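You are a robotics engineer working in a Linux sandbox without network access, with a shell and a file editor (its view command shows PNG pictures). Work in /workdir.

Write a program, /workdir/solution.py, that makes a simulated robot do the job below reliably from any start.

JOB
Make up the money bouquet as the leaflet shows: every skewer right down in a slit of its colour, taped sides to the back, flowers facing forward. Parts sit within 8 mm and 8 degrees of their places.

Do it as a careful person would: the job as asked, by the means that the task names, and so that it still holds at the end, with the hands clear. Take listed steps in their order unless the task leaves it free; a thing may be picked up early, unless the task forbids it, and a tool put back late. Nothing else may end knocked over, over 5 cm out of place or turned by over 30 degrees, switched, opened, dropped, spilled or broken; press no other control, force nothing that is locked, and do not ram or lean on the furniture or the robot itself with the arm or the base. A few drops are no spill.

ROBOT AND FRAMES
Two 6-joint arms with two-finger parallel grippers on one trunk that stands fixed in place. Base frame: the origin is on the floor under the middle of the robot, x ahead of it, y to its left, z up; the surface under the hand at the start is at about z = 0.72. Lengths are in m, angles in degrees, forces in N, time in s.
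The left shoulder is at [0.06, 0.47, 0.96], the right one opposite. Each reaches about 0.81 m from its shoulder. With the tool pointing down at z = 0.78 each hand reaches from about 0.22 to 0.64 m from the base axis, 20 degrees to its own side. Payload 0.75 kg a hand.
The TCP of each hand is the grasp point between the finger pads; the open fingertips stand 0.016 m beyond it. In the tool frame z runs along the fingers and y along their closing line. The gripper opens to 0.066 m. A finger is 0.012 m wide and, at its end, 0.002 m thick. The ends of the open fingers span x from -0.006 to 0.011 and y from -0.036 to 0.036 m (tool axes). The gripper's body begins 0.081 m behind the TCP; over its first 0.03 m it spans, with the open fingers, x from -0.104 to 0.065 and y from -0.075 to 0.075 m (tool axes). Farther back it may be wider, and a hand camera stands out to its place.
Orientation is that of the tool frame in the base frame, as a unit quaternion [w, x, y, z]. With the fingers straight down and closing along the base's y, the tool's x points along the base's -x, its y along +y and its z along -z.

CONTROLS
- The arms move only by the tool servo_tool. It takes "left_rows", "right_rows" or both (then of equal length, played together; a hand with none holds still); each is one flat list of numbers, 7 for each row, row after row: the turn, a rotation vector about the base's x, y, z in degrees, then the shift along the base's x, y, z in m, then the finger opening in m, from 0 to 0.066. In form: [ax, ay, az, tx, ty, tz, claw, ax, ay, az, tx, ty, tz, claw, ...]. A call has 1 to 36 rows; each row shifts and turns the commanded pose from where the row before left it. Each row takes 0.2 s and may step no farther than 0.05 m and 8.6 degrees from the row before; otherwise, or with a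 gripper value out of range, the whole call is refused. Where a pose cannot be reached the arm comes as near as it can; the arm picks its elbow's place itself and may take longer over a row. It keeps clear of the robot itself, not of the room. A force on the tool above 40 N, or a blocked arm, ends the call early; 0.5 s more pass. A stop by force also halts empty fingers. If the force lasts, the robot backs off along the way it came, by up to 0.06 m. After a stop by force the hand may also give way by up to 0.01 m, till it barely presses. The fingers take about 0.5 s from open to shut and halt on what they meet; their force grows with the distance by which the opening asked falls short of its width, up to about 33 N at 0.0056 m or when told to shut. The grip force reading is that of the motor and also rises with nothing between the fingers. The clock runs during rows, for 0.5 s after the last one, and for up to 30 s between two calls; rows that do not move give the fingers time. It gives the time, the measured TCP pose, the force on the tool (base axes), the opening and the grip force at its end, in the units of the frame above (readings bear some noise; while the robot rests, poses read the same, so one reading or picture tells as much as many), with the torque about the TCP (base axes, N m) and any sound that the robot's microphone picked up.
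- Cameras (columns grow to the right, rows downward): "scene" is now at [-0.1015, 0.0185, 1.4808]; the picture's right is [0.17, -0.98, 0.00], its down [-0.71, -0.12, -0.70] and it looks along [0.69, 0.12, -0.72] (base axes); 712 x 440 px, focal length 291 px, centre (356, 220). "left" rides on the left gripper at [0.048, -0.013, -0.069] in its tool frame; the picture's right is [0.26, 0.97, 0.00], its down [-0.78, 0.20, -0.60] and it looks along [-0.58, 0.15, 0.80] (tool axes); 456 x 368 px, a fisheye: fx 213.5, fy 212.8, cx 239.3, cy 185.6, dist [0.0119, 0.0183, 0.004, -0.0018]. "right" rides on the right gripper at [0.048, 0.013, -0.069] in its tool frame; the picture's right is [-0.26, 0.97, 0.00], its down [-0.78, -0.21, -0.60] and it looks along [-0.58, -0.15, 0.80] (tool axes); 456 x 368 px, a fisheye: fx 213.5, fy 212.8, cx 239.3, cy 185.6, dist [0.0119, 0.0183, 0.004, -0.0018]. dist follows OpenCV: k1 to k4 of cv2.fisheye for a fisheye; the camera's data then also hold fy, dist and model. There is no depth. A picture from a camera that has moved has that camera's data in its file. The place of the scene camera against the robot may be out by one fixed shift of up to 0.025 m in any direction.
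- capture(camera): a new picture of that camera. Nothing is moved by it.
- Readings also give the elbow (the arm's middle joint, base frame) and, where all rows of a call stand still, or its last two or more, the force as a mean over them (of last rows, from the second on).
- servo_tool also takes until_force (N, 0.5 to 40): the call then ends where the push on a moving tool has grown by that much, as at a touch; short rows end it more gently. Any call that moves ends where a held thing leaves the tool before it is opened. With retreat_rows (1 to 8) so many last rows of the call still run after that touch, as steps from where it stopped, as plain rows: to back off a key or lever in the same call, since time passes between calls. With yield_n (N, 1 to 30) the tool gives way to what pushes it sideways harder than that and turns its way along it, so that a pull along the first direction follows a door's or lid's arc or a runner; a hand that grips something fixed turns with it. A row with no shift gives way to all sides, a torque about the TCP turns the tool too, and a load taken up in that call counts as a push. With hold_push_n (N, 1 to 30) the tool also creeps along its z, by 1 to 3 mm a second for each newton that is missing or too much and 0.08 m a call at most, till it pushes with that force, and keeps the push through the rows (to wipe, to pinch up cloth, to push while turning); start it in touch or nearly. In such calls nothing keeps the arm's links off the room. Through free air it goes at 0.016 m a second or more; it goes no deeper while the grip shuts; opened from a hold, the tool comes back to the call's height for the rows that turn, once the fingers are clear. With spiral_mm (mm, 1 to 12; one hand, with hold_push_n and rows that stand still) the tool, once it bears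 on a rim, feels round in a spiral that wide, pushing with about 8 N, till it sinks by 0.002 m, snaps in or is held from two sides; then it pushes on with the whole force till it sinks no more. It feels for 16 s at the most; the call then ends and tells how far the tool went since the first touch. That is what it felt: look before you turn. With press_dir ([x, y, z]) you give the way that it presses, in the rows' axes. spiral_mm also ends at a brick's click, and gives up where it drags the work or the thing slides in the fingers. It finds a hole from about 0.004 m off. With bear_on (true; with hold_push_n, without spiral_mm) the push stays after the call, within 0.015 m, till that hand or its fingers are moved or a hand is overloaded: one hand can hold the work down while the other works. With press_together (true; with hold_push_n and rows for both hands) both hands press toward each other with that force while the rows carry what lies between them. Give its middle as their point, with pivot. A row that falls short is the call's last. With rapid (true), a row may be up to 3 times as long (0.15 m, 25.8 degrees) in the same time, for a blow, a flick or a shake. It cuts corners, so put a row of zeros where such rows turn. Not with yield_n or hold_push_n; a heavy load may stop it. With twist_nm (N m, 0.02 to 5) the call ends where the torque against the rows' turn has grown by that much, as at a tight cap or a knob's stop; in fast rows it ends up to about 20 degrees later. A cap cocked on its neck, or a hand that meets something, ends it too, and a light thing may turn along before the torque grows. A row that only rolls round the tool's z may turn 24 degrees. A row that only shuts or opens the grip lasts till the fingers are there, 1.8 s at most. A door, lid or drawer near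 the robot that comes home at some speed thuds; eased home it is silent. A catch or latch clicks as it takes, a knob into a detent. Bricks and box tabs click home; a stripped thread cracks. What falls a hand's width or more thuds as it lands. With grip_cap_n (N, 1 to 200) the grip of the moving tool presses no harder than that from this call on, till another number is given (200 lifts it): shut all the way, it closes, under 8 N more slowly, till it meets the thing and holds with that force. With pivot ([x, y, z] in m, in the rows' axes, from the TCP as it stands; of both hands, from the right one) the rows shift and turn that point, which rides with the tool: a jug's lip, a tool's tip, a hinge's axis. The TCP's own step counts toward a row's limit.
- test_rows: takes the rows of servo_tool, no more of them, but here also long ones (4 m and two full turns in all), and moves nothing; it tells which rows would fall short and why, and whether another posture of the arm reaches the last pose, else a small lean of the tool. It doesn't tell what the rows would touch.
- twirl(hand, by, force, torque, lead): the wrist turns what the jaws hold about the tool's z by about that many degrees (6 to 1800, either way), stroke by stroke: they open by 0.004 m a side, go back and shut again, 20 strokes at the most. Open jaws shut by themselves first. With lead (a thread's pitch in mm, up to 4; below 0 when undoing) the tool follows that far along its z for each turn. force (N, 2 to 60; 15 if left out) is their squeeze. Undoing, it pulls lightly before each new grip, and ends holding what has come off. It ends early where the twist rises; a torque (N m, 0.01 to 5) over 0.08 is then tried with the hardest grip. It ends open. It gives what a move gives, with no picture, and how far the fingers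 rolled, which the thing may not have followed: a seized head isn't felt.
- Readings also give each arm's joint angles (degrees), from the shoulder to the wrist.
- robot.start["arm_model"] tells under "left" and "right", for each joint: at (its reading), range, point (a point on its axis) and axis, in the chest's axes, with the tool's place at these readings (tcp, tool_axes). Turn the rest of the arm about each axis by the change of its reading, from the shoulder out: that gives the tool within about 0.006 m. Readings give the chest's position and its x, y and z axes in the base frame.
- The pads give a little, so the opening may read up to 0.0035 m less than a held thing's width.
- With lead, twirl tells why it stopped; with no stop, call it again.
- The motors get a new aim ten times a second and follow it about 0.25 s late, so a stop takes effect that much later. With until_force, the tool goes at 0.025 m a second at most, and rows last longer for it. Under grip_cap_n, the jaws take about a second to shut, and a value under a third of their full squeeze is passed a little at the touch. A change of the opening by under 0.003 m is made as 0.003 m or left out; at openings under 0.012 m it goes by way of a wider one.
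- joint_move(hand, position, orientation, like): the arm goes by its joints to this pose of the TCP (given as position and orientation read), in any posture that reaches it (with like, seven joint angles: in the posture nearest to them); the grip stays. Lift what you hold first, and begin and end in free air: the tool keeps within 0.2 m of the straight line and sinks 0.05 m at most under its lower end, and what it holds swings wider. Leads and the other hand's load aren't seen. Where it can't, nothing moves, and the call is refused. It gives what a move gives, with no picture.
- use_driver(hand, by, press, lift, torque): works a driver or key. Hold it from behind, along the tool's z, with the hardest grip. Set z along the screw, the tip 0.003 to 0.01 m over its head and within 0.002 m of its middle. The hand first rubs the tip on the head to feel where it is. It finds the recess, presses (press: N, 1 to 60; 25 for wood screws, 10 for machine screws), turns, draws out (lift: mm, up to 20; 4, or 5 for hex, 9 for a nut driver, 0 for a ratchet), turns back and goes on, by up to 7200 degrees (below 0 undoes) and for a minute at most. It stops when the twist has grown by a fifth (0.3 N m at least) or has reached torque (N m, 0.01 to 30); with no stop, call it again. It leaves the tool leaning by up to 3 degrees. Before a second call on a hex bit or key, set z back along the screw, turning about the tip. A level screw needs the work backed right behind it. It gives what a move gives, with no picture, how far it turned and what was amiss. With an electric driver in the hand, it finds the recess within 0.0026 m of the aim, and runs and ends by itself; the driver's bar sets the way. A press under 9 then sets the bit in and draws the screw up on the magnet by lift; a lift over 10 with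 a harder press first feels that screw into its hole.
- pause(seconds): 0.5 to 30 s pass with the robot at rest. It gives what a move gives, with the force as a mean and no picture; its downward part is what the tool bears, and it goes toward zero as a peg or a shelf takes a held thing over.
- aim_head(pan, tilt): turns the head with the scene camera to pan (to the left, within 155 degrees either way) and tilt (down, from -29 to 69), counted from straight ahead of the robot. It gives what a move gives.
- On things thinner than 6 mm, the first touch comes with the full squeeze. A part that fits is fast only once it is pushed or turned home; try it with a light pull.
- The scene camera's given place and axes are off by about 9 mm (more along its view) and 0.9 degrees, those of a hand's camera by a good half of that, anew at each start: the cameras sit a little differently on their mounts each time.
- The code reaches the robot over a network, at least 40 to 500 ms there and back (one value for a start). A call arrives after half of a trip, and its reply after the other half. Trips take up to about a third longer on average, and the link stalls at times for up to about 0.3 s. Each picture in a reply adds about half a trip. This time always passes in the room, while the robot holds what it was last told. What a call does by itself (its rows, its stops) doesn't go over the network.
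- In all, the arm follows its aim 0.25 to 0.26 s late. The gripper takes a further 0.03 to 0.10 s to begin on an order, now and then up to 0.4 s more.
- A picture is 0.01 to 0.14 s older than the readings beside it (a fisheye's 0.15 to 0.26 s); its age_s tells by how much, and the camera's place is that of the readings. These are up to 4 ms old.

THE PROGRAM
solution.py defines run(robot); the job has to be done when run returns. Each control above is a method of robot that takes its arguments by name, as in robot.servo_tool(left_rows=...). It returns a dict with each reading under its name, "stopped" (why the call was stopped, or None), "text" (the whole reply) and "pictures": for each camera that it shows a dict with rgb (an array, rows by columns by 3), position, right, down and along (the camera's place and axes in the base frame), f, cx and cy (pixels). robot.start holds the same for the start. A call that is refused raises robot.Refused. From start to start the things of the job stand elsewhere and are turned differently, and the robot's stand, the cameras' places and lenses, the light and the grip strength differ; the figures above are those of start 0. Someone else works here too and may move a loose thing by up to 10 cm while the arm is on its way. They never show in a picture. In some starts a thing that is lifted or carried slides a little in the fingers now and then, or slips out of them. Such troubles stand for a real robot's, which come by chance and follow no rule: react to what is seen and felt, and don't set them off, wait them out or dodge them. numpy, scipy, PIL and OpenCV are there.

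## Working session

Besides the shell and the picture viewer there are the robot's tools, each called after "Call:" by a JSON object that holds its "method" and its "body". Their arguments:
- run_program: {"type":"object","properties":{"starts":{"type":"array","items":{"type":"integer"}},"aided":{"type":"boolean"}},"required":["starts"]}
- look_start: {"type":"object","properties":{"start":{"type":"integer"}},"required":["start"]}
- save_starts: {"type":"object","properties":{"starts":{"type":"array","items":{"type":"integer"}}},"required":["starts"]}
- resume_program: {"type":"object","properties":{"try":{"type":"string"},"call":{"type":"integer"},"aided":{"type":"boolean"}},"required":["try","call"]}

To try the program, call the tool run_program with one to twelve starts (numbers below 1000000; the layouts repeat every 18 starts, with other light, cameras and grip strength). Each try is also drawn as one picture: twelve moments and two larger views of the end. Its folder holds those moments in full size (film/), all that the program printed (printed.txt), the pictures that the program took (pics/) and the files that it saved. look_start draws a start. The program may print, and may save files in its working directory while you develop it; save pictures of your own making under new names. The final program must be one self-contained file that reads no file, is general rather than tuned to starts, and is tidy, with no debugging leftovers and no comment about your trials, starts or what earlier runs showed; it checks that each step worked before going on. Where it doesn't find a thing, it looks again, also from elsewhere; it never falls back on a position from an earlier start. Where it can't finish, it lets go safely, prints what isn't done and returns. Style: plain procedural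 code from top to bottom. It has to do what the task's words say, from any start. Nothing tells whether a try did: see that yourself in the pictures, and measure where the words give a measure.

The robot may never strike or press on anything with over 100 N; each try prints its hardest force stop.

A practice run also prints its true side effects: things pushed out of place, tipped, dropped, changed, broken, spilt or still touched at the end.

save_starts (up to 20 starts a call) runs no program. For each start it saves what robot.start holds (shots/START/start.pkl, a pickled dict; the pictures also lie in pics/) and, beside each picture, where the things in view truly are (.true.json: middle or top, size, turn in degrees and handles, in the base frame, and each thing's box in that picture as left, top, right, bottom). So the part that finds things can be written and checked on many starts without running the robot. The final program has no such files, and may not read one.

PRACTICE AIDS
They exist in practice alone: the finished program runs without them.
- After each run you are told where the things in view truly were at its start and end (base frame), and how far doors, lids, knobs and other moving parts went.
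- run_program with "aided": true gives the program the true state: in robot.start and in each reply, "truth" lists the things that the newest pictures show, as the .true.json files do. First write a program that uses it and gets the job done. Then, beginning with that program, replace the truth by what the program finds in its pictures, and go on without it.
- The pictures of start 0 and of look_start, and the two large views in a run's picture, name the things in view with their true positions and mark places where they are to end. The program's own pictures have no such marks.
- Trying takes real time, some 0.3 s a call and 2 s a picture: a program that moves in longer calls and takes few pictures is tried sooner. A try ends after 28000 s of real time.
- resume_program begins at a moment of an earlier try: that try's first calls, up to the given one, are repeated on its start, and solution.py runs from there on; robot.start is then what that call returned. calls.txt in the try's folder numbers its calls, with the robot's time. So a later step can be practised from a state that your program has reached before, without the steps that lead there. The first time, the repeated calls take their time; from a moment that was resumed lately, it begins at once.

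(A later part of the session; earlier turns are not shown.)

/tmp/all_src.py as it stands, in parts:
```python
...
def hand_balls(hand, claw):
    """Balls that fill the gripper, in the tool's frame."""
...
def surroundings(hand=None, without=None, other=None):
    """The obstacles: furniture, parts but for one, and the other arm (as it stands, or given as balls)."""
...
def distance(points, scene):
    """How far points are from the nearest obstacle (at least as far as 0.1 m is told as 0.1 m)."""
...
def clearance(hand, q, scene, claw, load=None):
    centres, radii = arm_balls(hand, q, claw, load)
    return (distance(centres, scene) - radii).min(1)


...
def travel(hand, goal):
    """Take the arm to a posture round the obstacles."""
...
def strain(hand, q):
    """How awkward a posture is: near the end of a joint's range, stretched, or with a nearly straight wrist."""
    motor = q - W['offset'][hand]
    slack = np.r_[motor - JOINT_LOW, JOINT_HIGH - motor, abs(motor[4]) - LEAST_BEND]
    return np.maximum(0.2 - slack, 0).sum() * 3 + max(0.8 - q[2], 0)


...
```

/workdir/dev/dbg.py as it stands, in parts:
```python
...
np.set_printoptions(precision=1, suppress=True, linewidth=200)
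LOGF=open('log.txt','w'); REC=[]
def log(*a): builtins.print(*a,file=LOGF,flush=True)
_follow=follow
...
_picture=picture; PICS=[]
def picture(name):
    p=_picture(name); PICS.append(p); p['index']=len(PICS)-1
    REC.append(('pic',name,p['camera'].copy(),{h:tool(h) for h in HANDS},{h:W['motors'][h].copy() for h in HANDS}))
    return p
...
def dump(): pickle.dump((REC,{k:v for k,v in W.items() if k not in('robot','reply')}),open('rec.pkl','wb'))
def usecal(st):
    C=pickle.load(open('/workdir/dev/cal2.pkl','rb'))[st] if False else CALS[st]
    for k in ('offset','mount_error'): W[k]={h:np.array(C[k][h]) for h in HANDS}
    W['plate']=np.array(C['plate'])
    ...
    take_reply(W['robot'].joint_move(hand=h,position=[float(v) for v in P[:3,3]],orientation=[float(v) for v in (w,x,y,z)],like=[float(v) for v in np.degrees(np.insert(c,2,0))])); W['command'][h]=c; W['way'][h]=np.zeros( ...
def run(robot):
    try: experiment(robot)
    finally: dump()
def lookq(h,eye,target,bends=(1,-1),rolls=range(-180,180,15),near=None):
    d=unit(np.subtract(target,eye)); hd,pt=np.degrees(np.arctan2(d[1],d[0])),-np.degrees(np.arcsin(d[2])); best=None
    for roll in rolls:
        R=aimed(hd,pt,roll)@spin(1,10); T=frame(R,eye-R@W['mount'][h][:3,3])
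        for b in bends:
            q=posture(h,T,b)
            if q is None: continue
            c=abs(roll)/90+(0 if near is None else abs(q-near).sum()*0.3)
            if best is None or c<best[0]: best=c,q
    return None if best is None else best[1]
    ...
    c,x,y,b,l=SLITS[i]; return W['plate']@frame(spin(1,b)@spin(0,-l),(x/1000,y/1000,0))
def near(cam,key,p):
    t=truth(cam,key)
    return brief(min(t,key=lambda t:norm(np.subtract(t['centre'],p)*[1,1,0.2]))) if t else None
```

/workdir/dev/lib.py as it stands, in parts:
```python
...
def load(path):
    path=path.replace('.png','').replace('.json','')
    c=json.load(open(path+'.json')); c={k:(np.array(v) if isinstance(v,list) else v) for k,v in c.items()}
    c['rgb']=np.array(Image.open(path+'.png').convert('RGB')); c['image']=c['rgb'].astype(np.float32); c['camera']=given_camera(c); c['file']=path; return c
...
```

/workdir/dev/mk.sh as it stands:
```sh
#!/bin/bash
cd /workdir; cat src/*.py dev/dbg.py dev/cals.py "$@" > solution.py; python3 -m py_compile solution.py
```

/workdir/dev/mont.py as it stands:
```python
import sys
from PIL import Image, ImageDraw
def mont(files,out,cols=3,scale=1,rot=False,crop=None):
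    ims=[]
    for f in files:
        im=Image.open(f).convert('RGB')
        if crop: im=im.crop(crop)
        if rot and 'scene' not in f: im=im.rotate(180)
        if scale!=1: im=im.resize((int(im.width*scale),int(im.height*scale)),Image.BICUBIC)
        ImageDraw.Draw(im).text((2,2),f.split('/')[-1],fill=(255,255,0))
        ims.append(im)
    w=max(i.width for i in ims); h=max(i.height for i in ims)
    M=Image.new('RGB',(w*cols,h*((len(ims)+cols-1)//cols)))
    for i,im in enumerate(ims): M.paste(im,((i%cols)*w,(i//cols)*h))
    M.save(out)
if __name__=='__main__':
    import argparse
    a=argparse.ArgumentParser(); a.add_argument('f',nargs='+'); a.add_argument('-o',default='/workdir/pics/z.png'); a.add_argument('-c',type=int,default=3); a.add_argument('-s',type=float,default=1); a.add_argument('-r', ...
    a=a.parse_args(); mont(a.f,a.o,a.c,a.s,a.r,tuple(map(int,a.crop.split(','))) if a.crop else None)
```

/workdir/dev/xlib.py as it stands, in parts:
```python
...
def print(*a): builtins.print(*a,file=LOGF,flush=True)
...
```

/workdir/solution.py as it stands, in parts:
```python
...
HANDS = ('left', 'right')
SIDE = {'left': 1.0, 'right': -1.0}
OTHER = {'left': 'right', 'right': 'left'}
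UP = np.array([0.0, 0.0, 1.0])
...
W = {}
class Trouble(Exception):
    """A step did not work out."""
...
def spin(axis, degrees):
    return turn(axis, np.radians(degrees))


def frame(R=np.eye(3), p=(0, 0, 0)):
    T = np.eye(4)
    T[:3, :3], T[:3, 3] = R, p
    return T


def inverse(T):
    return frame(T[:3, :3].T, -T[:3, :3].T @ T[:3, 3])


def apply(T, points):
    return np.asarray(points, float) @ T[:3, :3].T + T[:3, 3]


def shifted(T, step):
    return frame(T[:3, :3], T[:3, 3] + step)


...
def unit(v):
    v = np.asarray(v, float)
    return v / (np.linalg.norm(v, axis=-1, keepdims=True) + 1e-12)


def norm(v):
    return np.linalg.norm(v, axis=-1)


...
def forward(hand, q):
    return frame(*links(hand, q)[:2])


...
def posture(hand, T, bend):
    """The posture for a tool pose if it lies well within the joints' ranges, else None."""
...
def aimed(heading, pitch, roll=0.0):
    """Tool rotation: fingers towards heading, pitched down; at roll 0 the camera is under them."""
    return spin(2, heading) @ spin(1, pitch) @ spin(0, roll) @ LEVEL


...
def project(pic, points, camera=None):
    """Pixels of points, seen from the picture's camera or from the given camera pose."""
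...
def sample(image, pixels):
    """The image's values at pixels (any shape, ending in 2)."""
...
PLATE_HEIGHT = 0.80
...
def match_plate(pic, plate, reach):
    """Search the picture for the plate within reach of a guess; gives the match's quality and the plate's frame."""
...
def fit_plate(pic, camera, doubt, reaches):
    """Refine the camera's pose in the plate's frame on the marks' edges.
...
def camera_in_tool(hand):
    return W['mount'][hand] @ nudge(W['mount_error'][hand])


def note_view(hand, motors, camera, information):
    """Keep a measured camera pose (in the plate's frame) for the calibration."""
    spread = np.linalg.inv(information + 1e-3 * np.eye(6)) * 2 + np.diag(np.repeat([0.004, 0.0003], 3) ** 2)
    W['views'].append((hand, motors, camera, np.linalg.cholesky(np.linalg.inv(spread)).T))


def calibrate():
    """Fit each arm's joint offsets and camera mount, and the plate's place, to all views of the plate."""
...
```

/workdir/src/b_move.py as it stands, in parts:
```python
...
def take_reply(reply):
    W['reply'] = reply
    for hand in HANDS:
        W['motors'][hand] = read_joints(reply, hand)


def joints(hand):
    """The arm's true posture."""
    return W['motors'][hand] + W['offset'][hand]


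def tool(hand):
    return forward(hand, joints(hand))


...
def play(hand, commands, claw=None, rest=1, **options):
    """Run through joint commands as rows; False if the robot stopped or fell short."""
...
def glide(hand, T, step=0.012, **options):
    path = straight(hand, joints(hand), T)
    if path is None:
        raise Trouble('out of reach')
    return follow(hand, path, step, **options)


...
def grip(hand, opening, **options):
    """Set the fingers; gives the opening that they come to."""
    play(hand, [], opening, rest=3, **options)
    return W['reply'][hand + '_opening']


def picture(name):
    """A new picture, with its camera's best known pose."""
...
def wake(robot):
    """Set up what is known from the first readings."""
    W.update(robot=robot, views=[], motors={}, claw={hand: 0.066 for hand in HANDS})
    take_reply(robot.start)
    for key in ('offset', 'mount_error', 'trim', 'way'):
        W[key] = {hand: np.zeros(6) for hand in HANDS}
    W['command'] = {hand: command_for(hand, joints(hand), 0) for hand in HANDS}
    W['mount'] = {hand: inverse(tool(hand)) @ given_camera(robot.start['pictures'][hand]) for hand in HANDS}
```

View /workdir/pics/z.png

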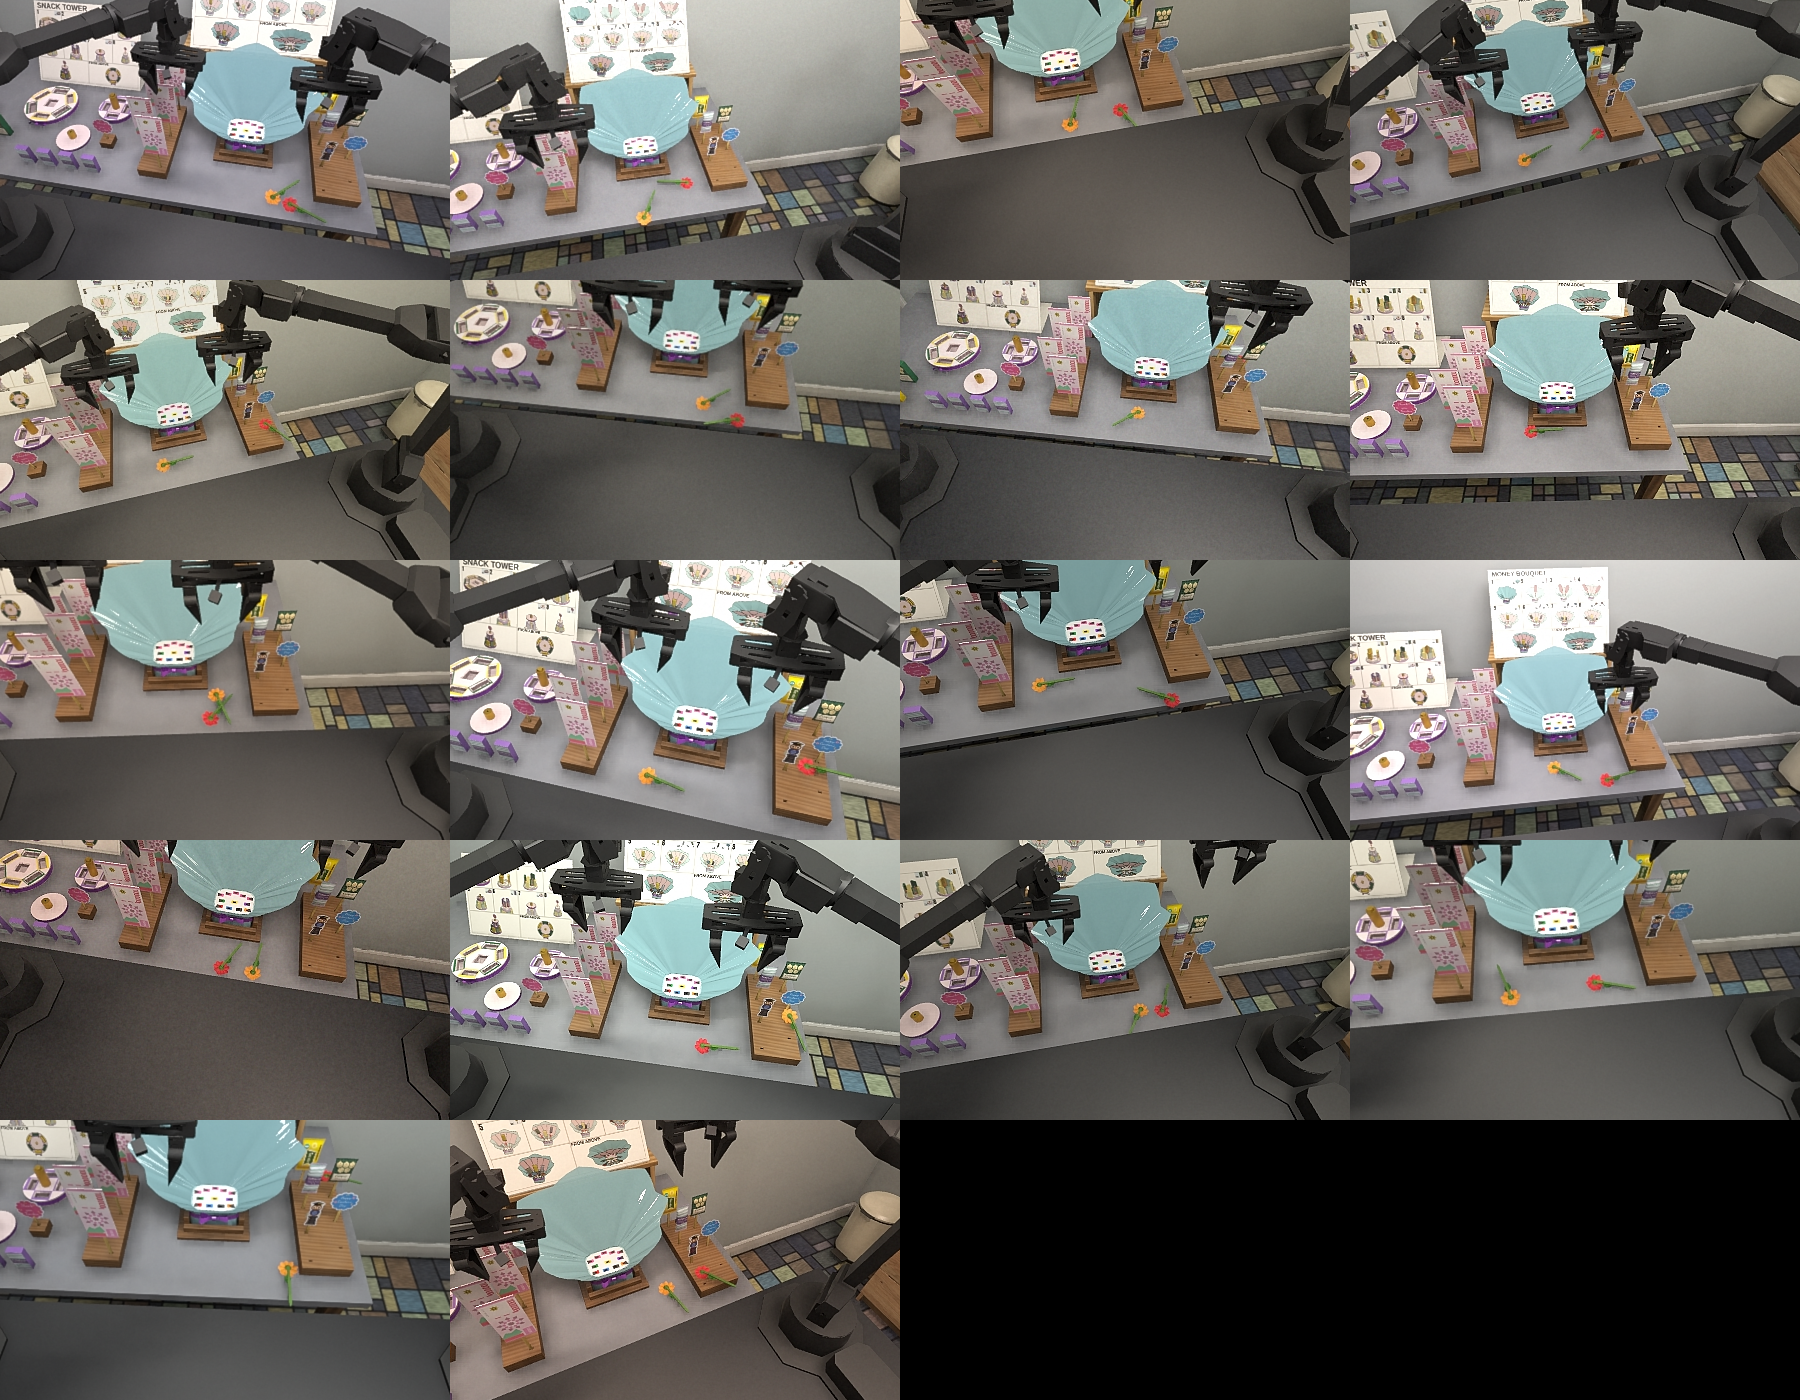

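```bash
cd /workdir; cat > src/f_look.py <<'EOF'


# ---------------------------------------------------------------- looking

def around(centre, near, far, count=350):
    """Places for a camera round a point, mostly above it."""
    ways = unit(RANDOM.normal(size=(count, 3)) + (-0.4, 0, 0.5))
    return centre + ways * RANDOM.uniform(near, far, (count, 1))


def in_sight(hand, q, targets, scene):
    """Which of the targets the hand's camera sees at posture q."""
    camera = forward(hand, q) @ camera_in_tool(hand)
    ways, far = unit(targets - camera[:3, 3]), norm(targets - camera[:3, 3])
    steps = np.minimum(np.arange(0.022, far.max(), 0.006), far[:, None] - 0.012)
    line = camera[:3, 3] + ways[:, None] * steps[..., None]
    fingers = hand_balls(hand, W['reply'][hand + '_opening'])[:42]
    own = cdist(line[:, :20].reshape(-1, 3), apply(forward(hand, q), fingers[:, :3])) - fingers[:, 3]
    return ((distance(line, scene).min(1) > 0.003) & (own.reshape(len(line), -1).min(1) > 0.001)
            & (ways @ camera[:3, 2] > 0.7))


def viewpoints(hand, targets, eyes, rate, sight, room=0.02):
    """Postures, best first, from which the hand's camera sees the targets; rate(q, eye) gives their cost."""
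    centre, mount, options = targets.mean(0), camera_in_tool(hand)[:3, 3], []
    for eye in np.repeat(eyes, 3, 0):
        x, y, z = unit(centre - eye)
        R = aimed(np.degrees(np.arctan2(y, x)), -np.degrees(np.arcsin(z)), RANDOM.uniform(-180, 180))
        R = R @ spin(1, RANDOM.uniform(-5, 20))
        for bend in (1, -1):
            q = posture(hand, frame(R, eye - R @ mount), bend)
            if q is not None:
                options.append((rate(q, eye) + strain(hand, q), q))
    options, scene, seen = sorted(options, key=first), surroundings(hand), []
    for cost, q in options:
        if len(seen) >= 12 or seen and cost > min(seen, key=first)[0]:
            break
        if clearance(hand, q, scene, W['reply'][hand + '_opening'])[0] > room:
            share = in_sight(hand, q, targets, sight).mean()
            if share > 0.45:
                seen.append((cost + 3 * (1 - share), q))
    return [q for _, q in sorted(seen, key=first)]


def look(hand, targets, eyes, rate, sight=None, room=0.02):
    """Go to a good viewpoint and take a picture; None if there is none."""
    for q in viewpoints(hand, targets, eyes, rate, sight or surroundings(hand), room)[:2]:
        try:
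            travel(hand, q)
        except Trouble:
            continue
        play(hand, [])
        return picture(hand)
    return None


def effort(hand, q):
    return norm((q - joints(hand)) * JOINT_REACH)


def park(hand):
    """Take a hand out of the other's way."""
    place = np.array([0.3, 0.46 * SIDE[hand], 1.13])
    if norm(tool(hand)[:3, 3] - place) > 0.06:
        options = [posture(hand, frame(aimed(-heading * SIDE[hand], pitch, roll), place), bend) for heading, pitch, roll, bend
                   in product((-30, 0, 30, 60), (0, 30, 60), range(-180, 180, 45), (1, -1))]
        travel(hand, min((q for q in options if q is not None), key=lambda q: effort(hand, q) + strain(hand, q)))


def plate_targets():
    return apply(W['plate'], [(x, y, 0.004) for x in (-0.025, 0, 0.03) for y in (-0.04, 0, 0.04)])


def sight_plate(pic, reach=0.0):
    """Measure a hand camera's pose against the plate, searching within reach first; None if it is not seen well."""
    plate, doubt, reaches = W['plate'], (0.01, 0.002), (4, 3, 2, 1.5)
    if reach:
        quality, plate = match_plate(pic, plate, reach)
        if quality < 0.4:
            return None
        doubt, reaches = (0.1, 0.02), (8, 6, 4, 3, 2, 1.5, 1.5)
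    camera, information, count = fit_plate(pic, inverse(plate) @ pic['camera'], doubt, reaches)
    return (camera, information, count) if count > (70 if reach else 30) else None


def learn_from(pic, sighting):
    note_view(pic['name'], pic['motors'], *sighting[:2])
    spots = [(0.016, y, 0) for y in (-0.02, 0, 0.02)] + [(x, y, 0) for x in (-0.012, 0) for y in (-0.018, 0.018)]
    white = np.median(sample(pic['image'], project(pic, spots, sighting[0])), 0)
    if white.max() < 245:
        W['whites'][pic['name']].append(white / white.mean())


def find_plate():
    """A first guess of the plate's place, from the head's camera."""
    for pan, tilt in ((0, 48), (-25, 45), (25, 45), (0, 30)):
        take_reply(W['robot'].aim_head(pan=pan, tilt=tilt))
        play('left', [], rest=2)
        quality, plate = match_plate(picture('scene'), frame(p=(0.5, 0, PLATE_HEIGHT)), 0.35, 0.002, (1,), range(-20, 21, 5))
        if quality > 0.6:
            return plate
    raise Trouble('the wrapped foot is not in sight')


def unexplored(height):
    """Boxes for the table's sides, as long as it is not known what stands there."""
    return [box(W['plate'], (-0.25, -1, -0.1), (0.3, 1, height))] + [
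        box(W['plate'], (-0.22, y, -0.1), (0.3, y + 0.8, 0.18)) for y in (-0.97, 0.17)]


def learn_the_arms():
    """View the plate from many postures, first from safely high, and calibrate the arms on it; gives the pictures."""
    pictures = []
    for height, near, far, count in ((0.24, 0.3, 0.42, 2), (-0.01, 0.13, 0.3, 7)):
        for hand in HANDS:
            park(OTHER[hand])
            for _ in range(count):
                W['racks'] = []
                sight, W['racks'] = surroundings(hand), unexplored(height)
                done = np.array([joints(hand)] + [motors for h, motors, _, _ in W['views'] if h == hand])
                eyes = around(W['plate'][:3, 3], near, far)
                pic = look(hand, plate_targets(), eyes[unit(eyes - W['plate'][:3, 3])[:, 2] > 0.5],
                           lambda q, eye: 3 * norm(eye - W['plate'][:3, 3]) - 0.4 * norm((done - q) * (2, 2, 2, 1, 1, 1)).min(),
                           sight, 0.03)
                sighting = pic and sight_plate(pic, 0.12 if len(done) < 3 else 0.04)
                if sighting:
                    learn_from(pic, sighting)
                    calibrate()
                    pictures.append(pic)
    if min(sum(view[0] == hand for view in W['views']) for hand in HANDS) < 4:
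        raise Trouble('the plate could not be seen well enough')
    return pictures


def survey_pictures():
    """Pictures of both sides of the table, from the front, from between the racks and from above."""
    pictures, zones = [], W['racks']
    for hand in HANDS[::-1]:
        park(OTHER[hand])
        side = np.array([1, SIDE[hand], 1])
        targets = apply(W['plate'], [side * (x, 0.26, 0) for x in (-0.15, -0.1, -0.05, 0, 0.05)])
        for wish in ((-0.2, 0.02, 0.08), (-0.1, 0.05, 0.14), (-0.25, 0.14, 0.16), (-0.22, 0.33, 0.3), (-0.02, 0.46, 0.28)):
            wish, W['racks'] = apply(W['plate'], side * wish), []
            sight, W['racks'] = surroundings(hand), zones
            pictures.append(look(hand, targets, wish + RANDOM.normal(size=(300, 3)) * 0.05,
                                 lambda q, eye: 10 * norm(eye - wish) + 0.3 * effort(hand, q), sight))
    return [pic for pic in pictures if pic]
EOF
python3 - <<'EOF'
s=open('/workdir/src/b_move.py').read()
s=s.replace("""    W.update(robot=robot, views=[], motors={}, claw={hand: 0.066 for hand in HANDS})
    take_reply(robot.start)
""","""    W.update(robot=robot, views=[], parts=[], racks=[], motors={}, whites={hand: [] for hand in HANDS})
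    take_reply(robot.start)
    W['claw'] = {hand: 0.066 for hand in HANDS}
""")
open('/workdir/src/b_move.py','w').write(s)
s=open('/workdir/dev/dbg.py').read()
a=s.index("def usecal"); b=s.index("def run(robot)"); c=s.index("def lookq"); d=s.index("def near(")
s=s[:a]+s[b:c]+s[d:]
s=s.replace("""    p=_picture(name); PICS.append(p); p['index']=len(PICS)-1
    REC.append(('pic',name,p['camera'].copy(),{h:tool(h) for h in HANDS},{h:W['motors'][h].copy() for h in HANDS}))""","""    p=_picture(name); p['index']=sum(r[0]=='pic' for r in REC)
    REC.append(('pic',name,p['camera'].copy(),{h:tool(h) for h in HANDS},dict(motors={h:W['motors'][h].copy() for h in HANDS},truth=LAST.get('truth'),parts=copy.deepcopy(W.get('parts')),note=W.get('doing'),plate=W.get('plate'))))""")
s=s.replace("LOGF=open","LAST={}\nLOGF=open")
s=s.replace("""def run(robot):
    try: experiment(robot)
""","""class Spy:
    def __init__(s,r): s.r=r; s.start=r.start; s.Refused=r.Refused
    def __getattr__(s,k):
        def f(**a):
            r=getattr(s.r,k)(**a)
            if k=='capture': LAST['truth']=r.get('truth')
            if r.get('sound'): log('SOUND',r.get('time'),r['sound'])
            return r
        return f
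def run(robot):
    try: experiment(Spy(robot))
    except Exception:
        import traceback; log(traceback.format_exc())
""")
open('/workdir/dev/dbg.py','w').write(s)
open('/workdir/dev/mk.sh','w').write('#!/bin/bash\ncd /workdir; cat src/*.py dev/dbg.py "$@" > solution.py; python3 -m py_compile solution.py\n')
EOF
cat > dev/x6.py <<'EOF'
def experiment(robot):
    wake(robot); W['verbose']=0; t0=time.time()
    for h in HANDS: glide(h,shifted(tool(h),UP*0.08),0.025); grip(h,0.04)
    W['plate']=find_plate(); log(W['plate'][:3,3]*1000)
    pics=learn_the_arms(); log(len(pics),W['plate'][:3,3]*1000,np.degrees(np.arctan2(W['plate'][1,0],W['plate'][0,0])),time.time()-t0,W['reply']['time'])
    f=calibrate(); log('rms',np.sqrt(np.mean(f.fun[28:]**2)),{h:np.degrees(W['offset'][h]) for h in HANDS},{h:np.round(np.array(W['whites'][h])*100).astype(int).tolist() for h in HANDS})
    W['doing']='survey'; survey_pictures(); log(time.time()-t0,W['reply']['time'])
    for h in HANDS: park(h)
    picture('scene')
EOF
dev/mk.sh dev/x6.py
```

```text
(no output)
```

Call:
{"method": "run_program", "body": {"starts": [0,7], "aided": true}}

```text
start 0: the program ran to its end; ended at 442 s after 128 calls; force stops 0; side effects: none; picture: runs/016_start0/film.png
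truly, at the start (base frame, m): banknote on a skewer middle [0.342, 0.255, 0.849], turned -90.0 degrees; banknote on a skewer middle [0.402, 0.3, 0.849], turned -90.0 degrees; banknote on a skewer middle [0.462, 0.255, 0.849], turned -90.0 degrees; banknote on a skewer middle [0.522, 0.3, 0.849], turned -90.0 degrees; banknote on a skewer middle [0.582, 0.255, 0.849], turned -90.0 degrees; yellow wafers on a skewer middle [0.577, -0.205, 0.82], turned -90.0 degrees; green crackers on a skewer middle [0.538, -0.28, 0.809], turned -90.0 degrees; purple sweet on a skewer middle [0.497, -0.205, 0.818], turned -90.0 degrees; blue greeting on a skewer middle [0.464, -0.28, 0.792], turned -90.0 degrees; black owl on a skewer middle [0.424, -0.205, 0.798], turned -90.0 degrees; red silk daisy middle [0.286, -0.156, 0.728], turned 157.0 degrees; orange silk daisy middle [0.34, -0.103, 0.728], turned -139.0 degrees; wrapped foot with marked slits middle [0.535, 0.02, 0.868], turned -90.0 degrees; pink thank-you topper middle [0.426, 0.456, 0.78], turned -90.0 degrees; purple sweet carton middle [0.32, 0.46, 0.755], turned -90.0 degrees; purple sweet carton middle [0.32, 0.53, 0.755], turned -90.0 degrees
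truly, at the end (base frame, m): banknote on a skewer middle [0.342, 0.255, 0.849], turned -90.0 degrees; banknote on a skewer middle [0.402, 0.3, 0.849], turned -90.0 degrees; banknote on a skewer middle [0.462, 0.255, 0.849], turned -90.0 degrees; banknote on a skewer middle [0.522, 0.3, 0.849], turned -90.0 degrees; banknote on a skewer middle [0.582, 0.255, 0.849], turned -90.0 degrees; yellow wafers on a skewer middle [0.577, -0.205, 0.82], turned -90.0 degrees; green crackers on a skewer middle [0.538, -0.28, 0.809], turned -90.0 degrees; purple sweet on a skewer middle [0.497, -0.205, 0.818], turned -90.0 degrees; blue greeting on a skewer middle [0.464, -0.28, 0.792], turned -90.0 degrees; black owl on a skewer middle [0.424, -0.205, 0.798], turned -90.0 degrees; red silk daisy middle [0.286, -0.156, 0.728], turned 157.0 degrees; orange silk daisy middle [0.34, -0.103, 0.728], turned -139.0 degrees; pink thank-you topper middle [0.426, 0.456, 0.78], turned -90.0 degrees; purple sweet carton middle [0.32, 0.46, 0.755], turned -90.0 degrees; purple sweet carton middle [0.32, 0.53, 0.755], turned -90.0 degrees; purple sweet carton middle [0.32, 0.6, 0.755], turned -90.0 degrees

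start 7: the program ran to its end; ended at 422 s after 137 calls; force stops 0; side effects: none; picture: runs/016_start7/film.png
truly, at the start (base frame, m): banknote on a skewer middle [0.392, 0.205, 0.849], turned -90.0 degrees; banknote on a skewer middle [0.452, 0.25, 0.849], turned -90.0 degrees; banknote on a skewer middle [0.512, 0.205, 0.849], turned -90.0 degrees; banknote on a skewer middle [0.572, 0.25, 0.849], turned -90.0 degrees; banknote on a skewer middle [0.632, 0.205, 0.849], turned -90.0 degrees; yellow wafers on a skewer middle [0.627, -0.255, 0.82], turned -90.0 degrees; green crackers on a skewer middle [0.588, -0.33, 0.809], turned -90.0 degrees; purple sweet on a skewer middle [0.547, -0.255, 0.818], turned -90.0 degrees; blue greeting on a skewer middle [0.514, -0.33, 0.792], turned -90.0 degrees; black owl on a skewer middle [0.474, -0.255, 0.798], turned -90.0 degrees; red silk daisy middle [0.443, 0.011, 0.728], turned -178.0 degrees; orange silk daisy middle [0.695, -0.213, 0.728], turned -29.0 degrees; yellow wafer carton middle [0.38, 0.775, 0.764], turned -90.0 degrees; green cracker carton middle [0.46, 0.775, 0.764], turned -90.0 degrees; green cracker carton middle [0.46, 0.858, 0.764], turned -90.0 degrees; purple sweet carton middle [0.37, 0.62, 0.755], turned -90.0 degrees
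truly, at the end (base frame, m): banknote on a skewer middle [0.392, 0.205, 0.849], turned -90.0 degrees; banknote on a skewer middle [0.452, 0.25, 0.849], turned -90.0 degrees; banknote on a skewer middle [0.512, 0.205, 0.849], turned -90.0 degrees; banknote on a skewer middle [0.572, 0.25, 0.849], turned -90.0 degrees; banknote on a skewer middle [0.632, 0.205, 0.849], turned -90.0 degrees; yellow wafers on a skewer middle [0.627, -0.255, 0.82], turned -90.0 degrees; green crackers on a skewer middle [0.588, -0.33, 0.809], turned -90.0 degrees; purple sweet on a skewer middle [0.547, -0.255, 0.818], turned -90.0 degrees; blue greeting on a skewer middle [0.514, -0.33, 0.792], turned -90.0 degrees; black owl on a skewer middle [0.474, -0.255, 0.798], turned -90.0 degrees; red silk daisy middle [0.443, 0.011, 0.728], turned -178.0 degrees; orange silk daisy middle [0.695, -0.213, 0.728], turned -29.0 degrees; pink thank-you topper middle [0.476, 0.406, 0.78], turned -90.0 degrees; purple sweet carton middle [0.37, 0.48, 0.755], turned -90.0 degrees; purple sweet carton middle [0.37, 0.41, 0.755], turned -90.0 degrees; purple sweet carton middle [0.37, 0.55, 0.755], turned -90.0 degrees
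```

```bash
cd /workdir; cat runs/016_start*/log.txt | cut -c1-600; python3 dev/mont.py -r -c 5 -s 0.8 $(ls runs/016_start0/pics/*.png | grep -v /000_ | grep -v scene | tail -25)
```

```text
[524.  -0. 800.]
  mv r t 304.8 to [350.8   2.4 886.5] err [-45.1 107.4  21.5] [ 65.1  61.1 -26.6] F [2.2, 3.9, -2.2] w 0.0399  ('STOP', None, ["row 10 (row 10: the arm can't take that pose from this posture; short by 0.008 m and 4.0 degrees)"])
  mv r t 316.3 to [490.6 -84.9 994.4] err [-112.2  204.1   -9.7] [ 40.4   5.5 -52.8] F [-1.4, -3.0, 1.2] w 0.0399  ('STOP', None, ["row 10 (row 10: the arm can't take that pose from this posture; short by 0.007 m and 3.0 degrees)"])
18 [488.5  19.2 801.6] -0.15584819573119743 190.6583559513092 326.6
rms 1.4605981956218594 {'left': array([-0.2, -0.1, -0.5, -0.2,  1.2, -2.9]), 'right': array([-0.7, -0.3, -0. ,  0.6,  1. ,  2.8])} {'left': [[99, 100, 101], [99, 100, 101], [99, 99, 101], [99, 100, 101], [99, 100, 101], [99, 100, 101], [99, 100, 101], [99, 100, 101], [99, 100, 101]], 'right': [[101, 100, 100], [101, 99, 100], [101, 99, 100], [101, 99, 100], [101, 100, 100], [101, 99, 100], [101, 100, 100]]}
  mv r t 335.0 to [299.8 -83.3 886.2] err [209.7 208.7 197.2] [-83.  -29.8 111.2] F [-0.4, -1.2, 1.1] w 0.0399  ('STOP', None, ['row 34 (row 34: joint 4 at its end (1 is at the shoulder); short by 0.002 m and 5.0 degrees)'])
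254.99011206626892 437.8
[558. -24. 800.]
  mv l t 24.1 to [ 420.7   13.5 1105.8] err [273.4 231.5 210.7] [ 60.3 -76.2 -30.6] F [-2.5, 1.6, 1.5] w 0.0399  ('STOP', None, ["row 3 (row 3: the arm can't take that pose from this posture; short by 0.007 m and 4.0 degrees)"])
  mv l t 88.3 to [464.4 -17.7 894.6] err [-38.3  34.  321.7] [-110.3   70.3   77. ] F [-2.4, 1.6, 0.0] w 0.0399  ('STOP', None, ["row 12 (row 12: the arm can't take that pose from this posture; short by 0.008 m and 4.0 degrees)"])
  mv l t 89.2 to [464.4 -17.7 894.6] err [-38.4  33.9 321.5] [-110.3   70.    76.8] F [-1.8, 2.2, -0.4] w 0.0399  ('STOP', None, ["row 1 (row 1: the arm can't take that pose from this posture; short by 0.011 m and 4.0 degrees)"])
  mv l t 141.4 to [462.9 -12.8 920.8] err [ -29.5 -125.8   18.9] [ 42.9 -61.6 -88.8] F [0.8, -1.5, -1.7] w 0.0399  ('STOP', None, ["row 1 (row 1: the arm can't take that pose from this posture; short by 0.007 m and 4.0 degrees)"])
  mv l t 162.9 to [452.1 -36.3 883.2] err [ -23.1 -112.8  137.3] [-52.3  25.1  -9.5] F [2.3, -5.0, -1.1] w 0.0399  ('STOP', None, ['row 32 (row 32: joint 6 at its end (1 is at the shoulder); short by 0.009 m and 3.0 degrees)'])
  mv l t 185.0 to [487.1 -26.8 883.4] err [ -57.  -120.    84.4] [ 86.9 -76.1 -97.3] F [-0.6, 4.9, 2.2] w 0.0399  ('STOP', None, ['row 8 (row 8: joint 6 at its end (1 is at the shoulder); short by 0.004 m and 4.0 degrees)'])
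  mv r t 227.4 to [389.6 -41.3 938.4] err [119.3 -99.5 216. ] [ 79.1   9.5 -15.2] F [-1.1, -2.6, 0.7] w 0.0399  ('STOP', None, ["row 7 (row 7: the arm can't take that pose from this posture; short by 0.003 m and 1.0 degrees)"])
  mv r t 257.8 to [507.7 -62.5 862.8] err [38.6 69.1 97.1] [32.2 -4.7  6.3] F [-0.1, -2.1, -1.5] w 0.0399  ('STOP', None, ["row 29 (row 29: the arm can't take that pose from this posture; short by 0.006 m and 2.0 degrees)"])
  mv r t 294.8 to [482.4 -54.7 894.1] err [-79.1  79.5 -25.7] [11.3 16.5 26.7] F [-2.4, -2.4, 0.3] w 0.0399  ('STOP', None, ['row 8 (row 8: joint 4 at its end (1 is at the shoulder); short by 0.007 m and 3.0 degrees)'])
16 [543.5 -35.1 801.2] -0.4878697718604222 192.56409001350403 330.6
rms 1.4584849390739907 {'left': array([ 1.2,  1.5, -2.6, -3.9,  0.4, -1.7]), 'right': array([-0.3, -0.2, -0.2, -1.7,  0.3, -6.1])} {'left': [[98, 103, 99]], 'right': [[101, 100, 99], [100, 100, 100], [101, 100, 99]]}
243.82407903671265 418.2
```

View /workdir/pics/z.png

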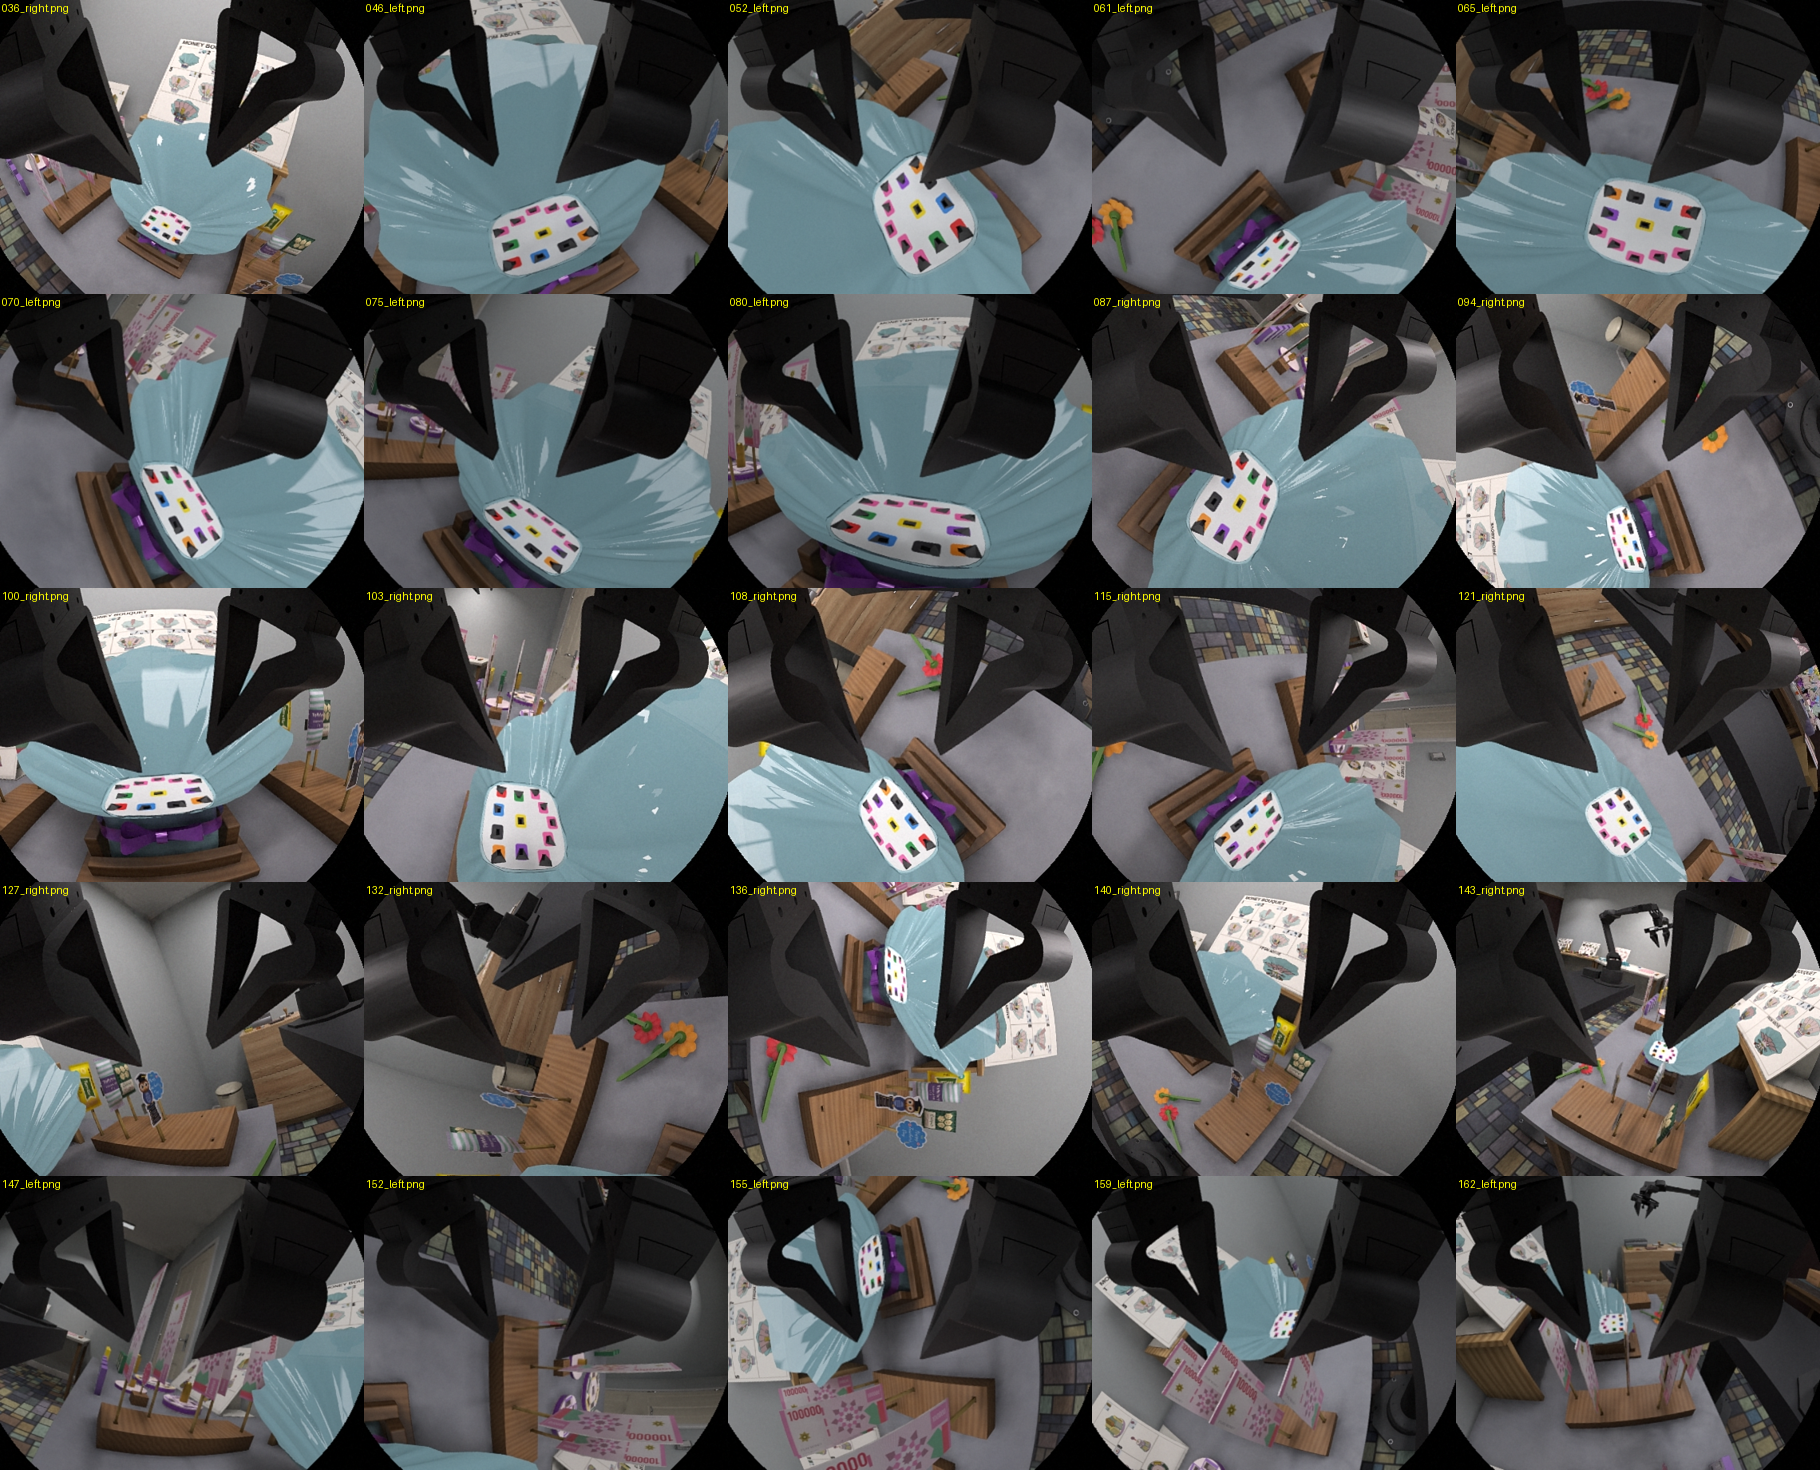

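```bash
cd /workdir; python3 - <<'EOF'
import pickle,numpy as np
np.set_printoptions(precision=0,suppress=True,linewidth=200)
for r in ('016_start0','016_start7'):
    REC,w=pickle.load(open(f'runs/{r}/rec.pkl','rb'))
    for m in REC:
        if m[0]=='move' and (not m[-1] or m[2][4]*m[3][4]<0): print(m[1][0],m[-1],np.degrees(m[2]),np.degrees(m[3]),np.degrees(m[5]) if not m[-1] else '')
EOF
```

```text
l True [ 59.  29.  46. -22.  88.  -0.] [  27.    6.   81. -154.  -64.  117.] 
r True [ 21. -36. 114. -23.  83.  50.] [  27.   34.   39. -153.  -87.  152.] 
l True [ 54.  37.  78. 150. -37. 120.] [  76.   25.  117.  -87.   50. -102.] 
l True [ 63.  34.  87. -52.  48. 141.] [ 66.  37.  78. 124. -63. -60.] 
l True [ 66.  37.  78. 124. -63. -60.] [ 61.  47.  66. -54.  62.  87.] 
r True [ 62.  38.  77. 129. -42. 144.] [  81.   26.  104.  -75.   57. -143.] 
r True [ 47.  36.  68.   6.  45. -59.] [ 71.  46.  63. 132. -71.  20.] 
r False [ 71.  46.  63. 132. -69.  21.] [ 72.  31.  98. -80.  42. -21.] [ 68.  33.  91.   4.  -0. -27.]
r False [ 72.  29.  98. -78.  40. -25.] [  34.   41.   45. -156.  -85.  -35.] [  63.   33.   79.  -32.    5. -100.]
r True [ 62.  32.  79. -31.   6. -98.] [  34.   41.   45. -156.  -85.  -35.] 
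r False [  34.   42.   41. -156.  -87.  -34.] [ 75.  47.  68. -44. 103. 140.] [  54.   44.   53. -138.   -1.   71.]
r True [  53.   43.   53. -137.   -1.   74.] [ 75.  47.  68. -44. 103. 140.] 
l False [-39.  24.  51.   0. 106. -39.] [ 60.  27.  51. 153. -73.  51.] [ 19.  26.  51. 110.   2.  -6.]
l True [ 19.  26.  51. 110.   2.  -6.] [ 60.  27.  51. 153. -73.  51.] 
r True [ 21. -36. 114. -23.  83.  50.] [ 60.  26.  49. 160. -88.  12.] 
l False [ 51. -45. 132. 121. -82.  37.] [  55.   46.   55.  -19.   56. -150.] [ 49.   4.  90.  58.  -1. -78.]
l False [ 51.   5.  89.  54.   1. -80.] [  55.   46.   55.  -19.   56. -150.] [ 49.   4.  90.  58.  -1. -78.]
l False [  61.   43.   64.  -41.   51. -157.] [ 59.  41.  63. 144. -52. -94.] [  56.   44.   70.   72.    1. -123.]
l True [  58.   44.   68.   68.    2. -126.] [ 59.  41.  63. 144. -52. -94.] 
l False [  65.   50.   43.  131.  -63. -163.] [ 64.  44.  74. -72.  41.  19.] [  58.   40.   63.  167.  -10. -175.]
l True [  60.   40.   61.  163.   -9. -178.] [ 64.  44.  74. -72.  41.  19.] 
l False [ 62.  40.  79. -70.  41.  18.] [ 58.  48.  60. 137. -46. 136.] [ 59.  43.  67. -43.   7. 174.]
l True [ 60.  44.  64. -46.   7. 171.] [ 58.  48.  60. 137. -46. 136.] 
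r False [ -14.  -38.  114. -160.  -81.   92.] [  66.   24.   94.  -59.   48. -146.] [ 36.   3. 100. -82.  -2. -66.]
r True [ 36.   2. 101. -83.  -2. -70.] [  66.   24.   94.  -59.   48. -146.] 
r False [35. 35. 57. 13. 72. 58.] [  49.   37.   84.  136.  -29. -103.] [44. 37. 76.  7.  4. 45.]
r True [44. 36. 76.  6.  4. 39.] [  49.   37.   84.  136.  -29. -103.] 
r True [ 69.  45.  78. 110. -59. 123.] [ 55.  34.  89. -70.  37.  85.] 
r False [ 55.  33.  91. 109. -37. -96.] [ 55.  34.  89. -70.  37.  85.] [  56.   33.   92.  175.  -11. -154.]
r True [  56.   33.   91.  174.  -11. -160.] [ 55.  34.  89. -70.  37.  85.] 
l True [ 46. -43. 129. 119. -80. -53.] [ 68.  56.  53. -53. 107. 147.] 
```

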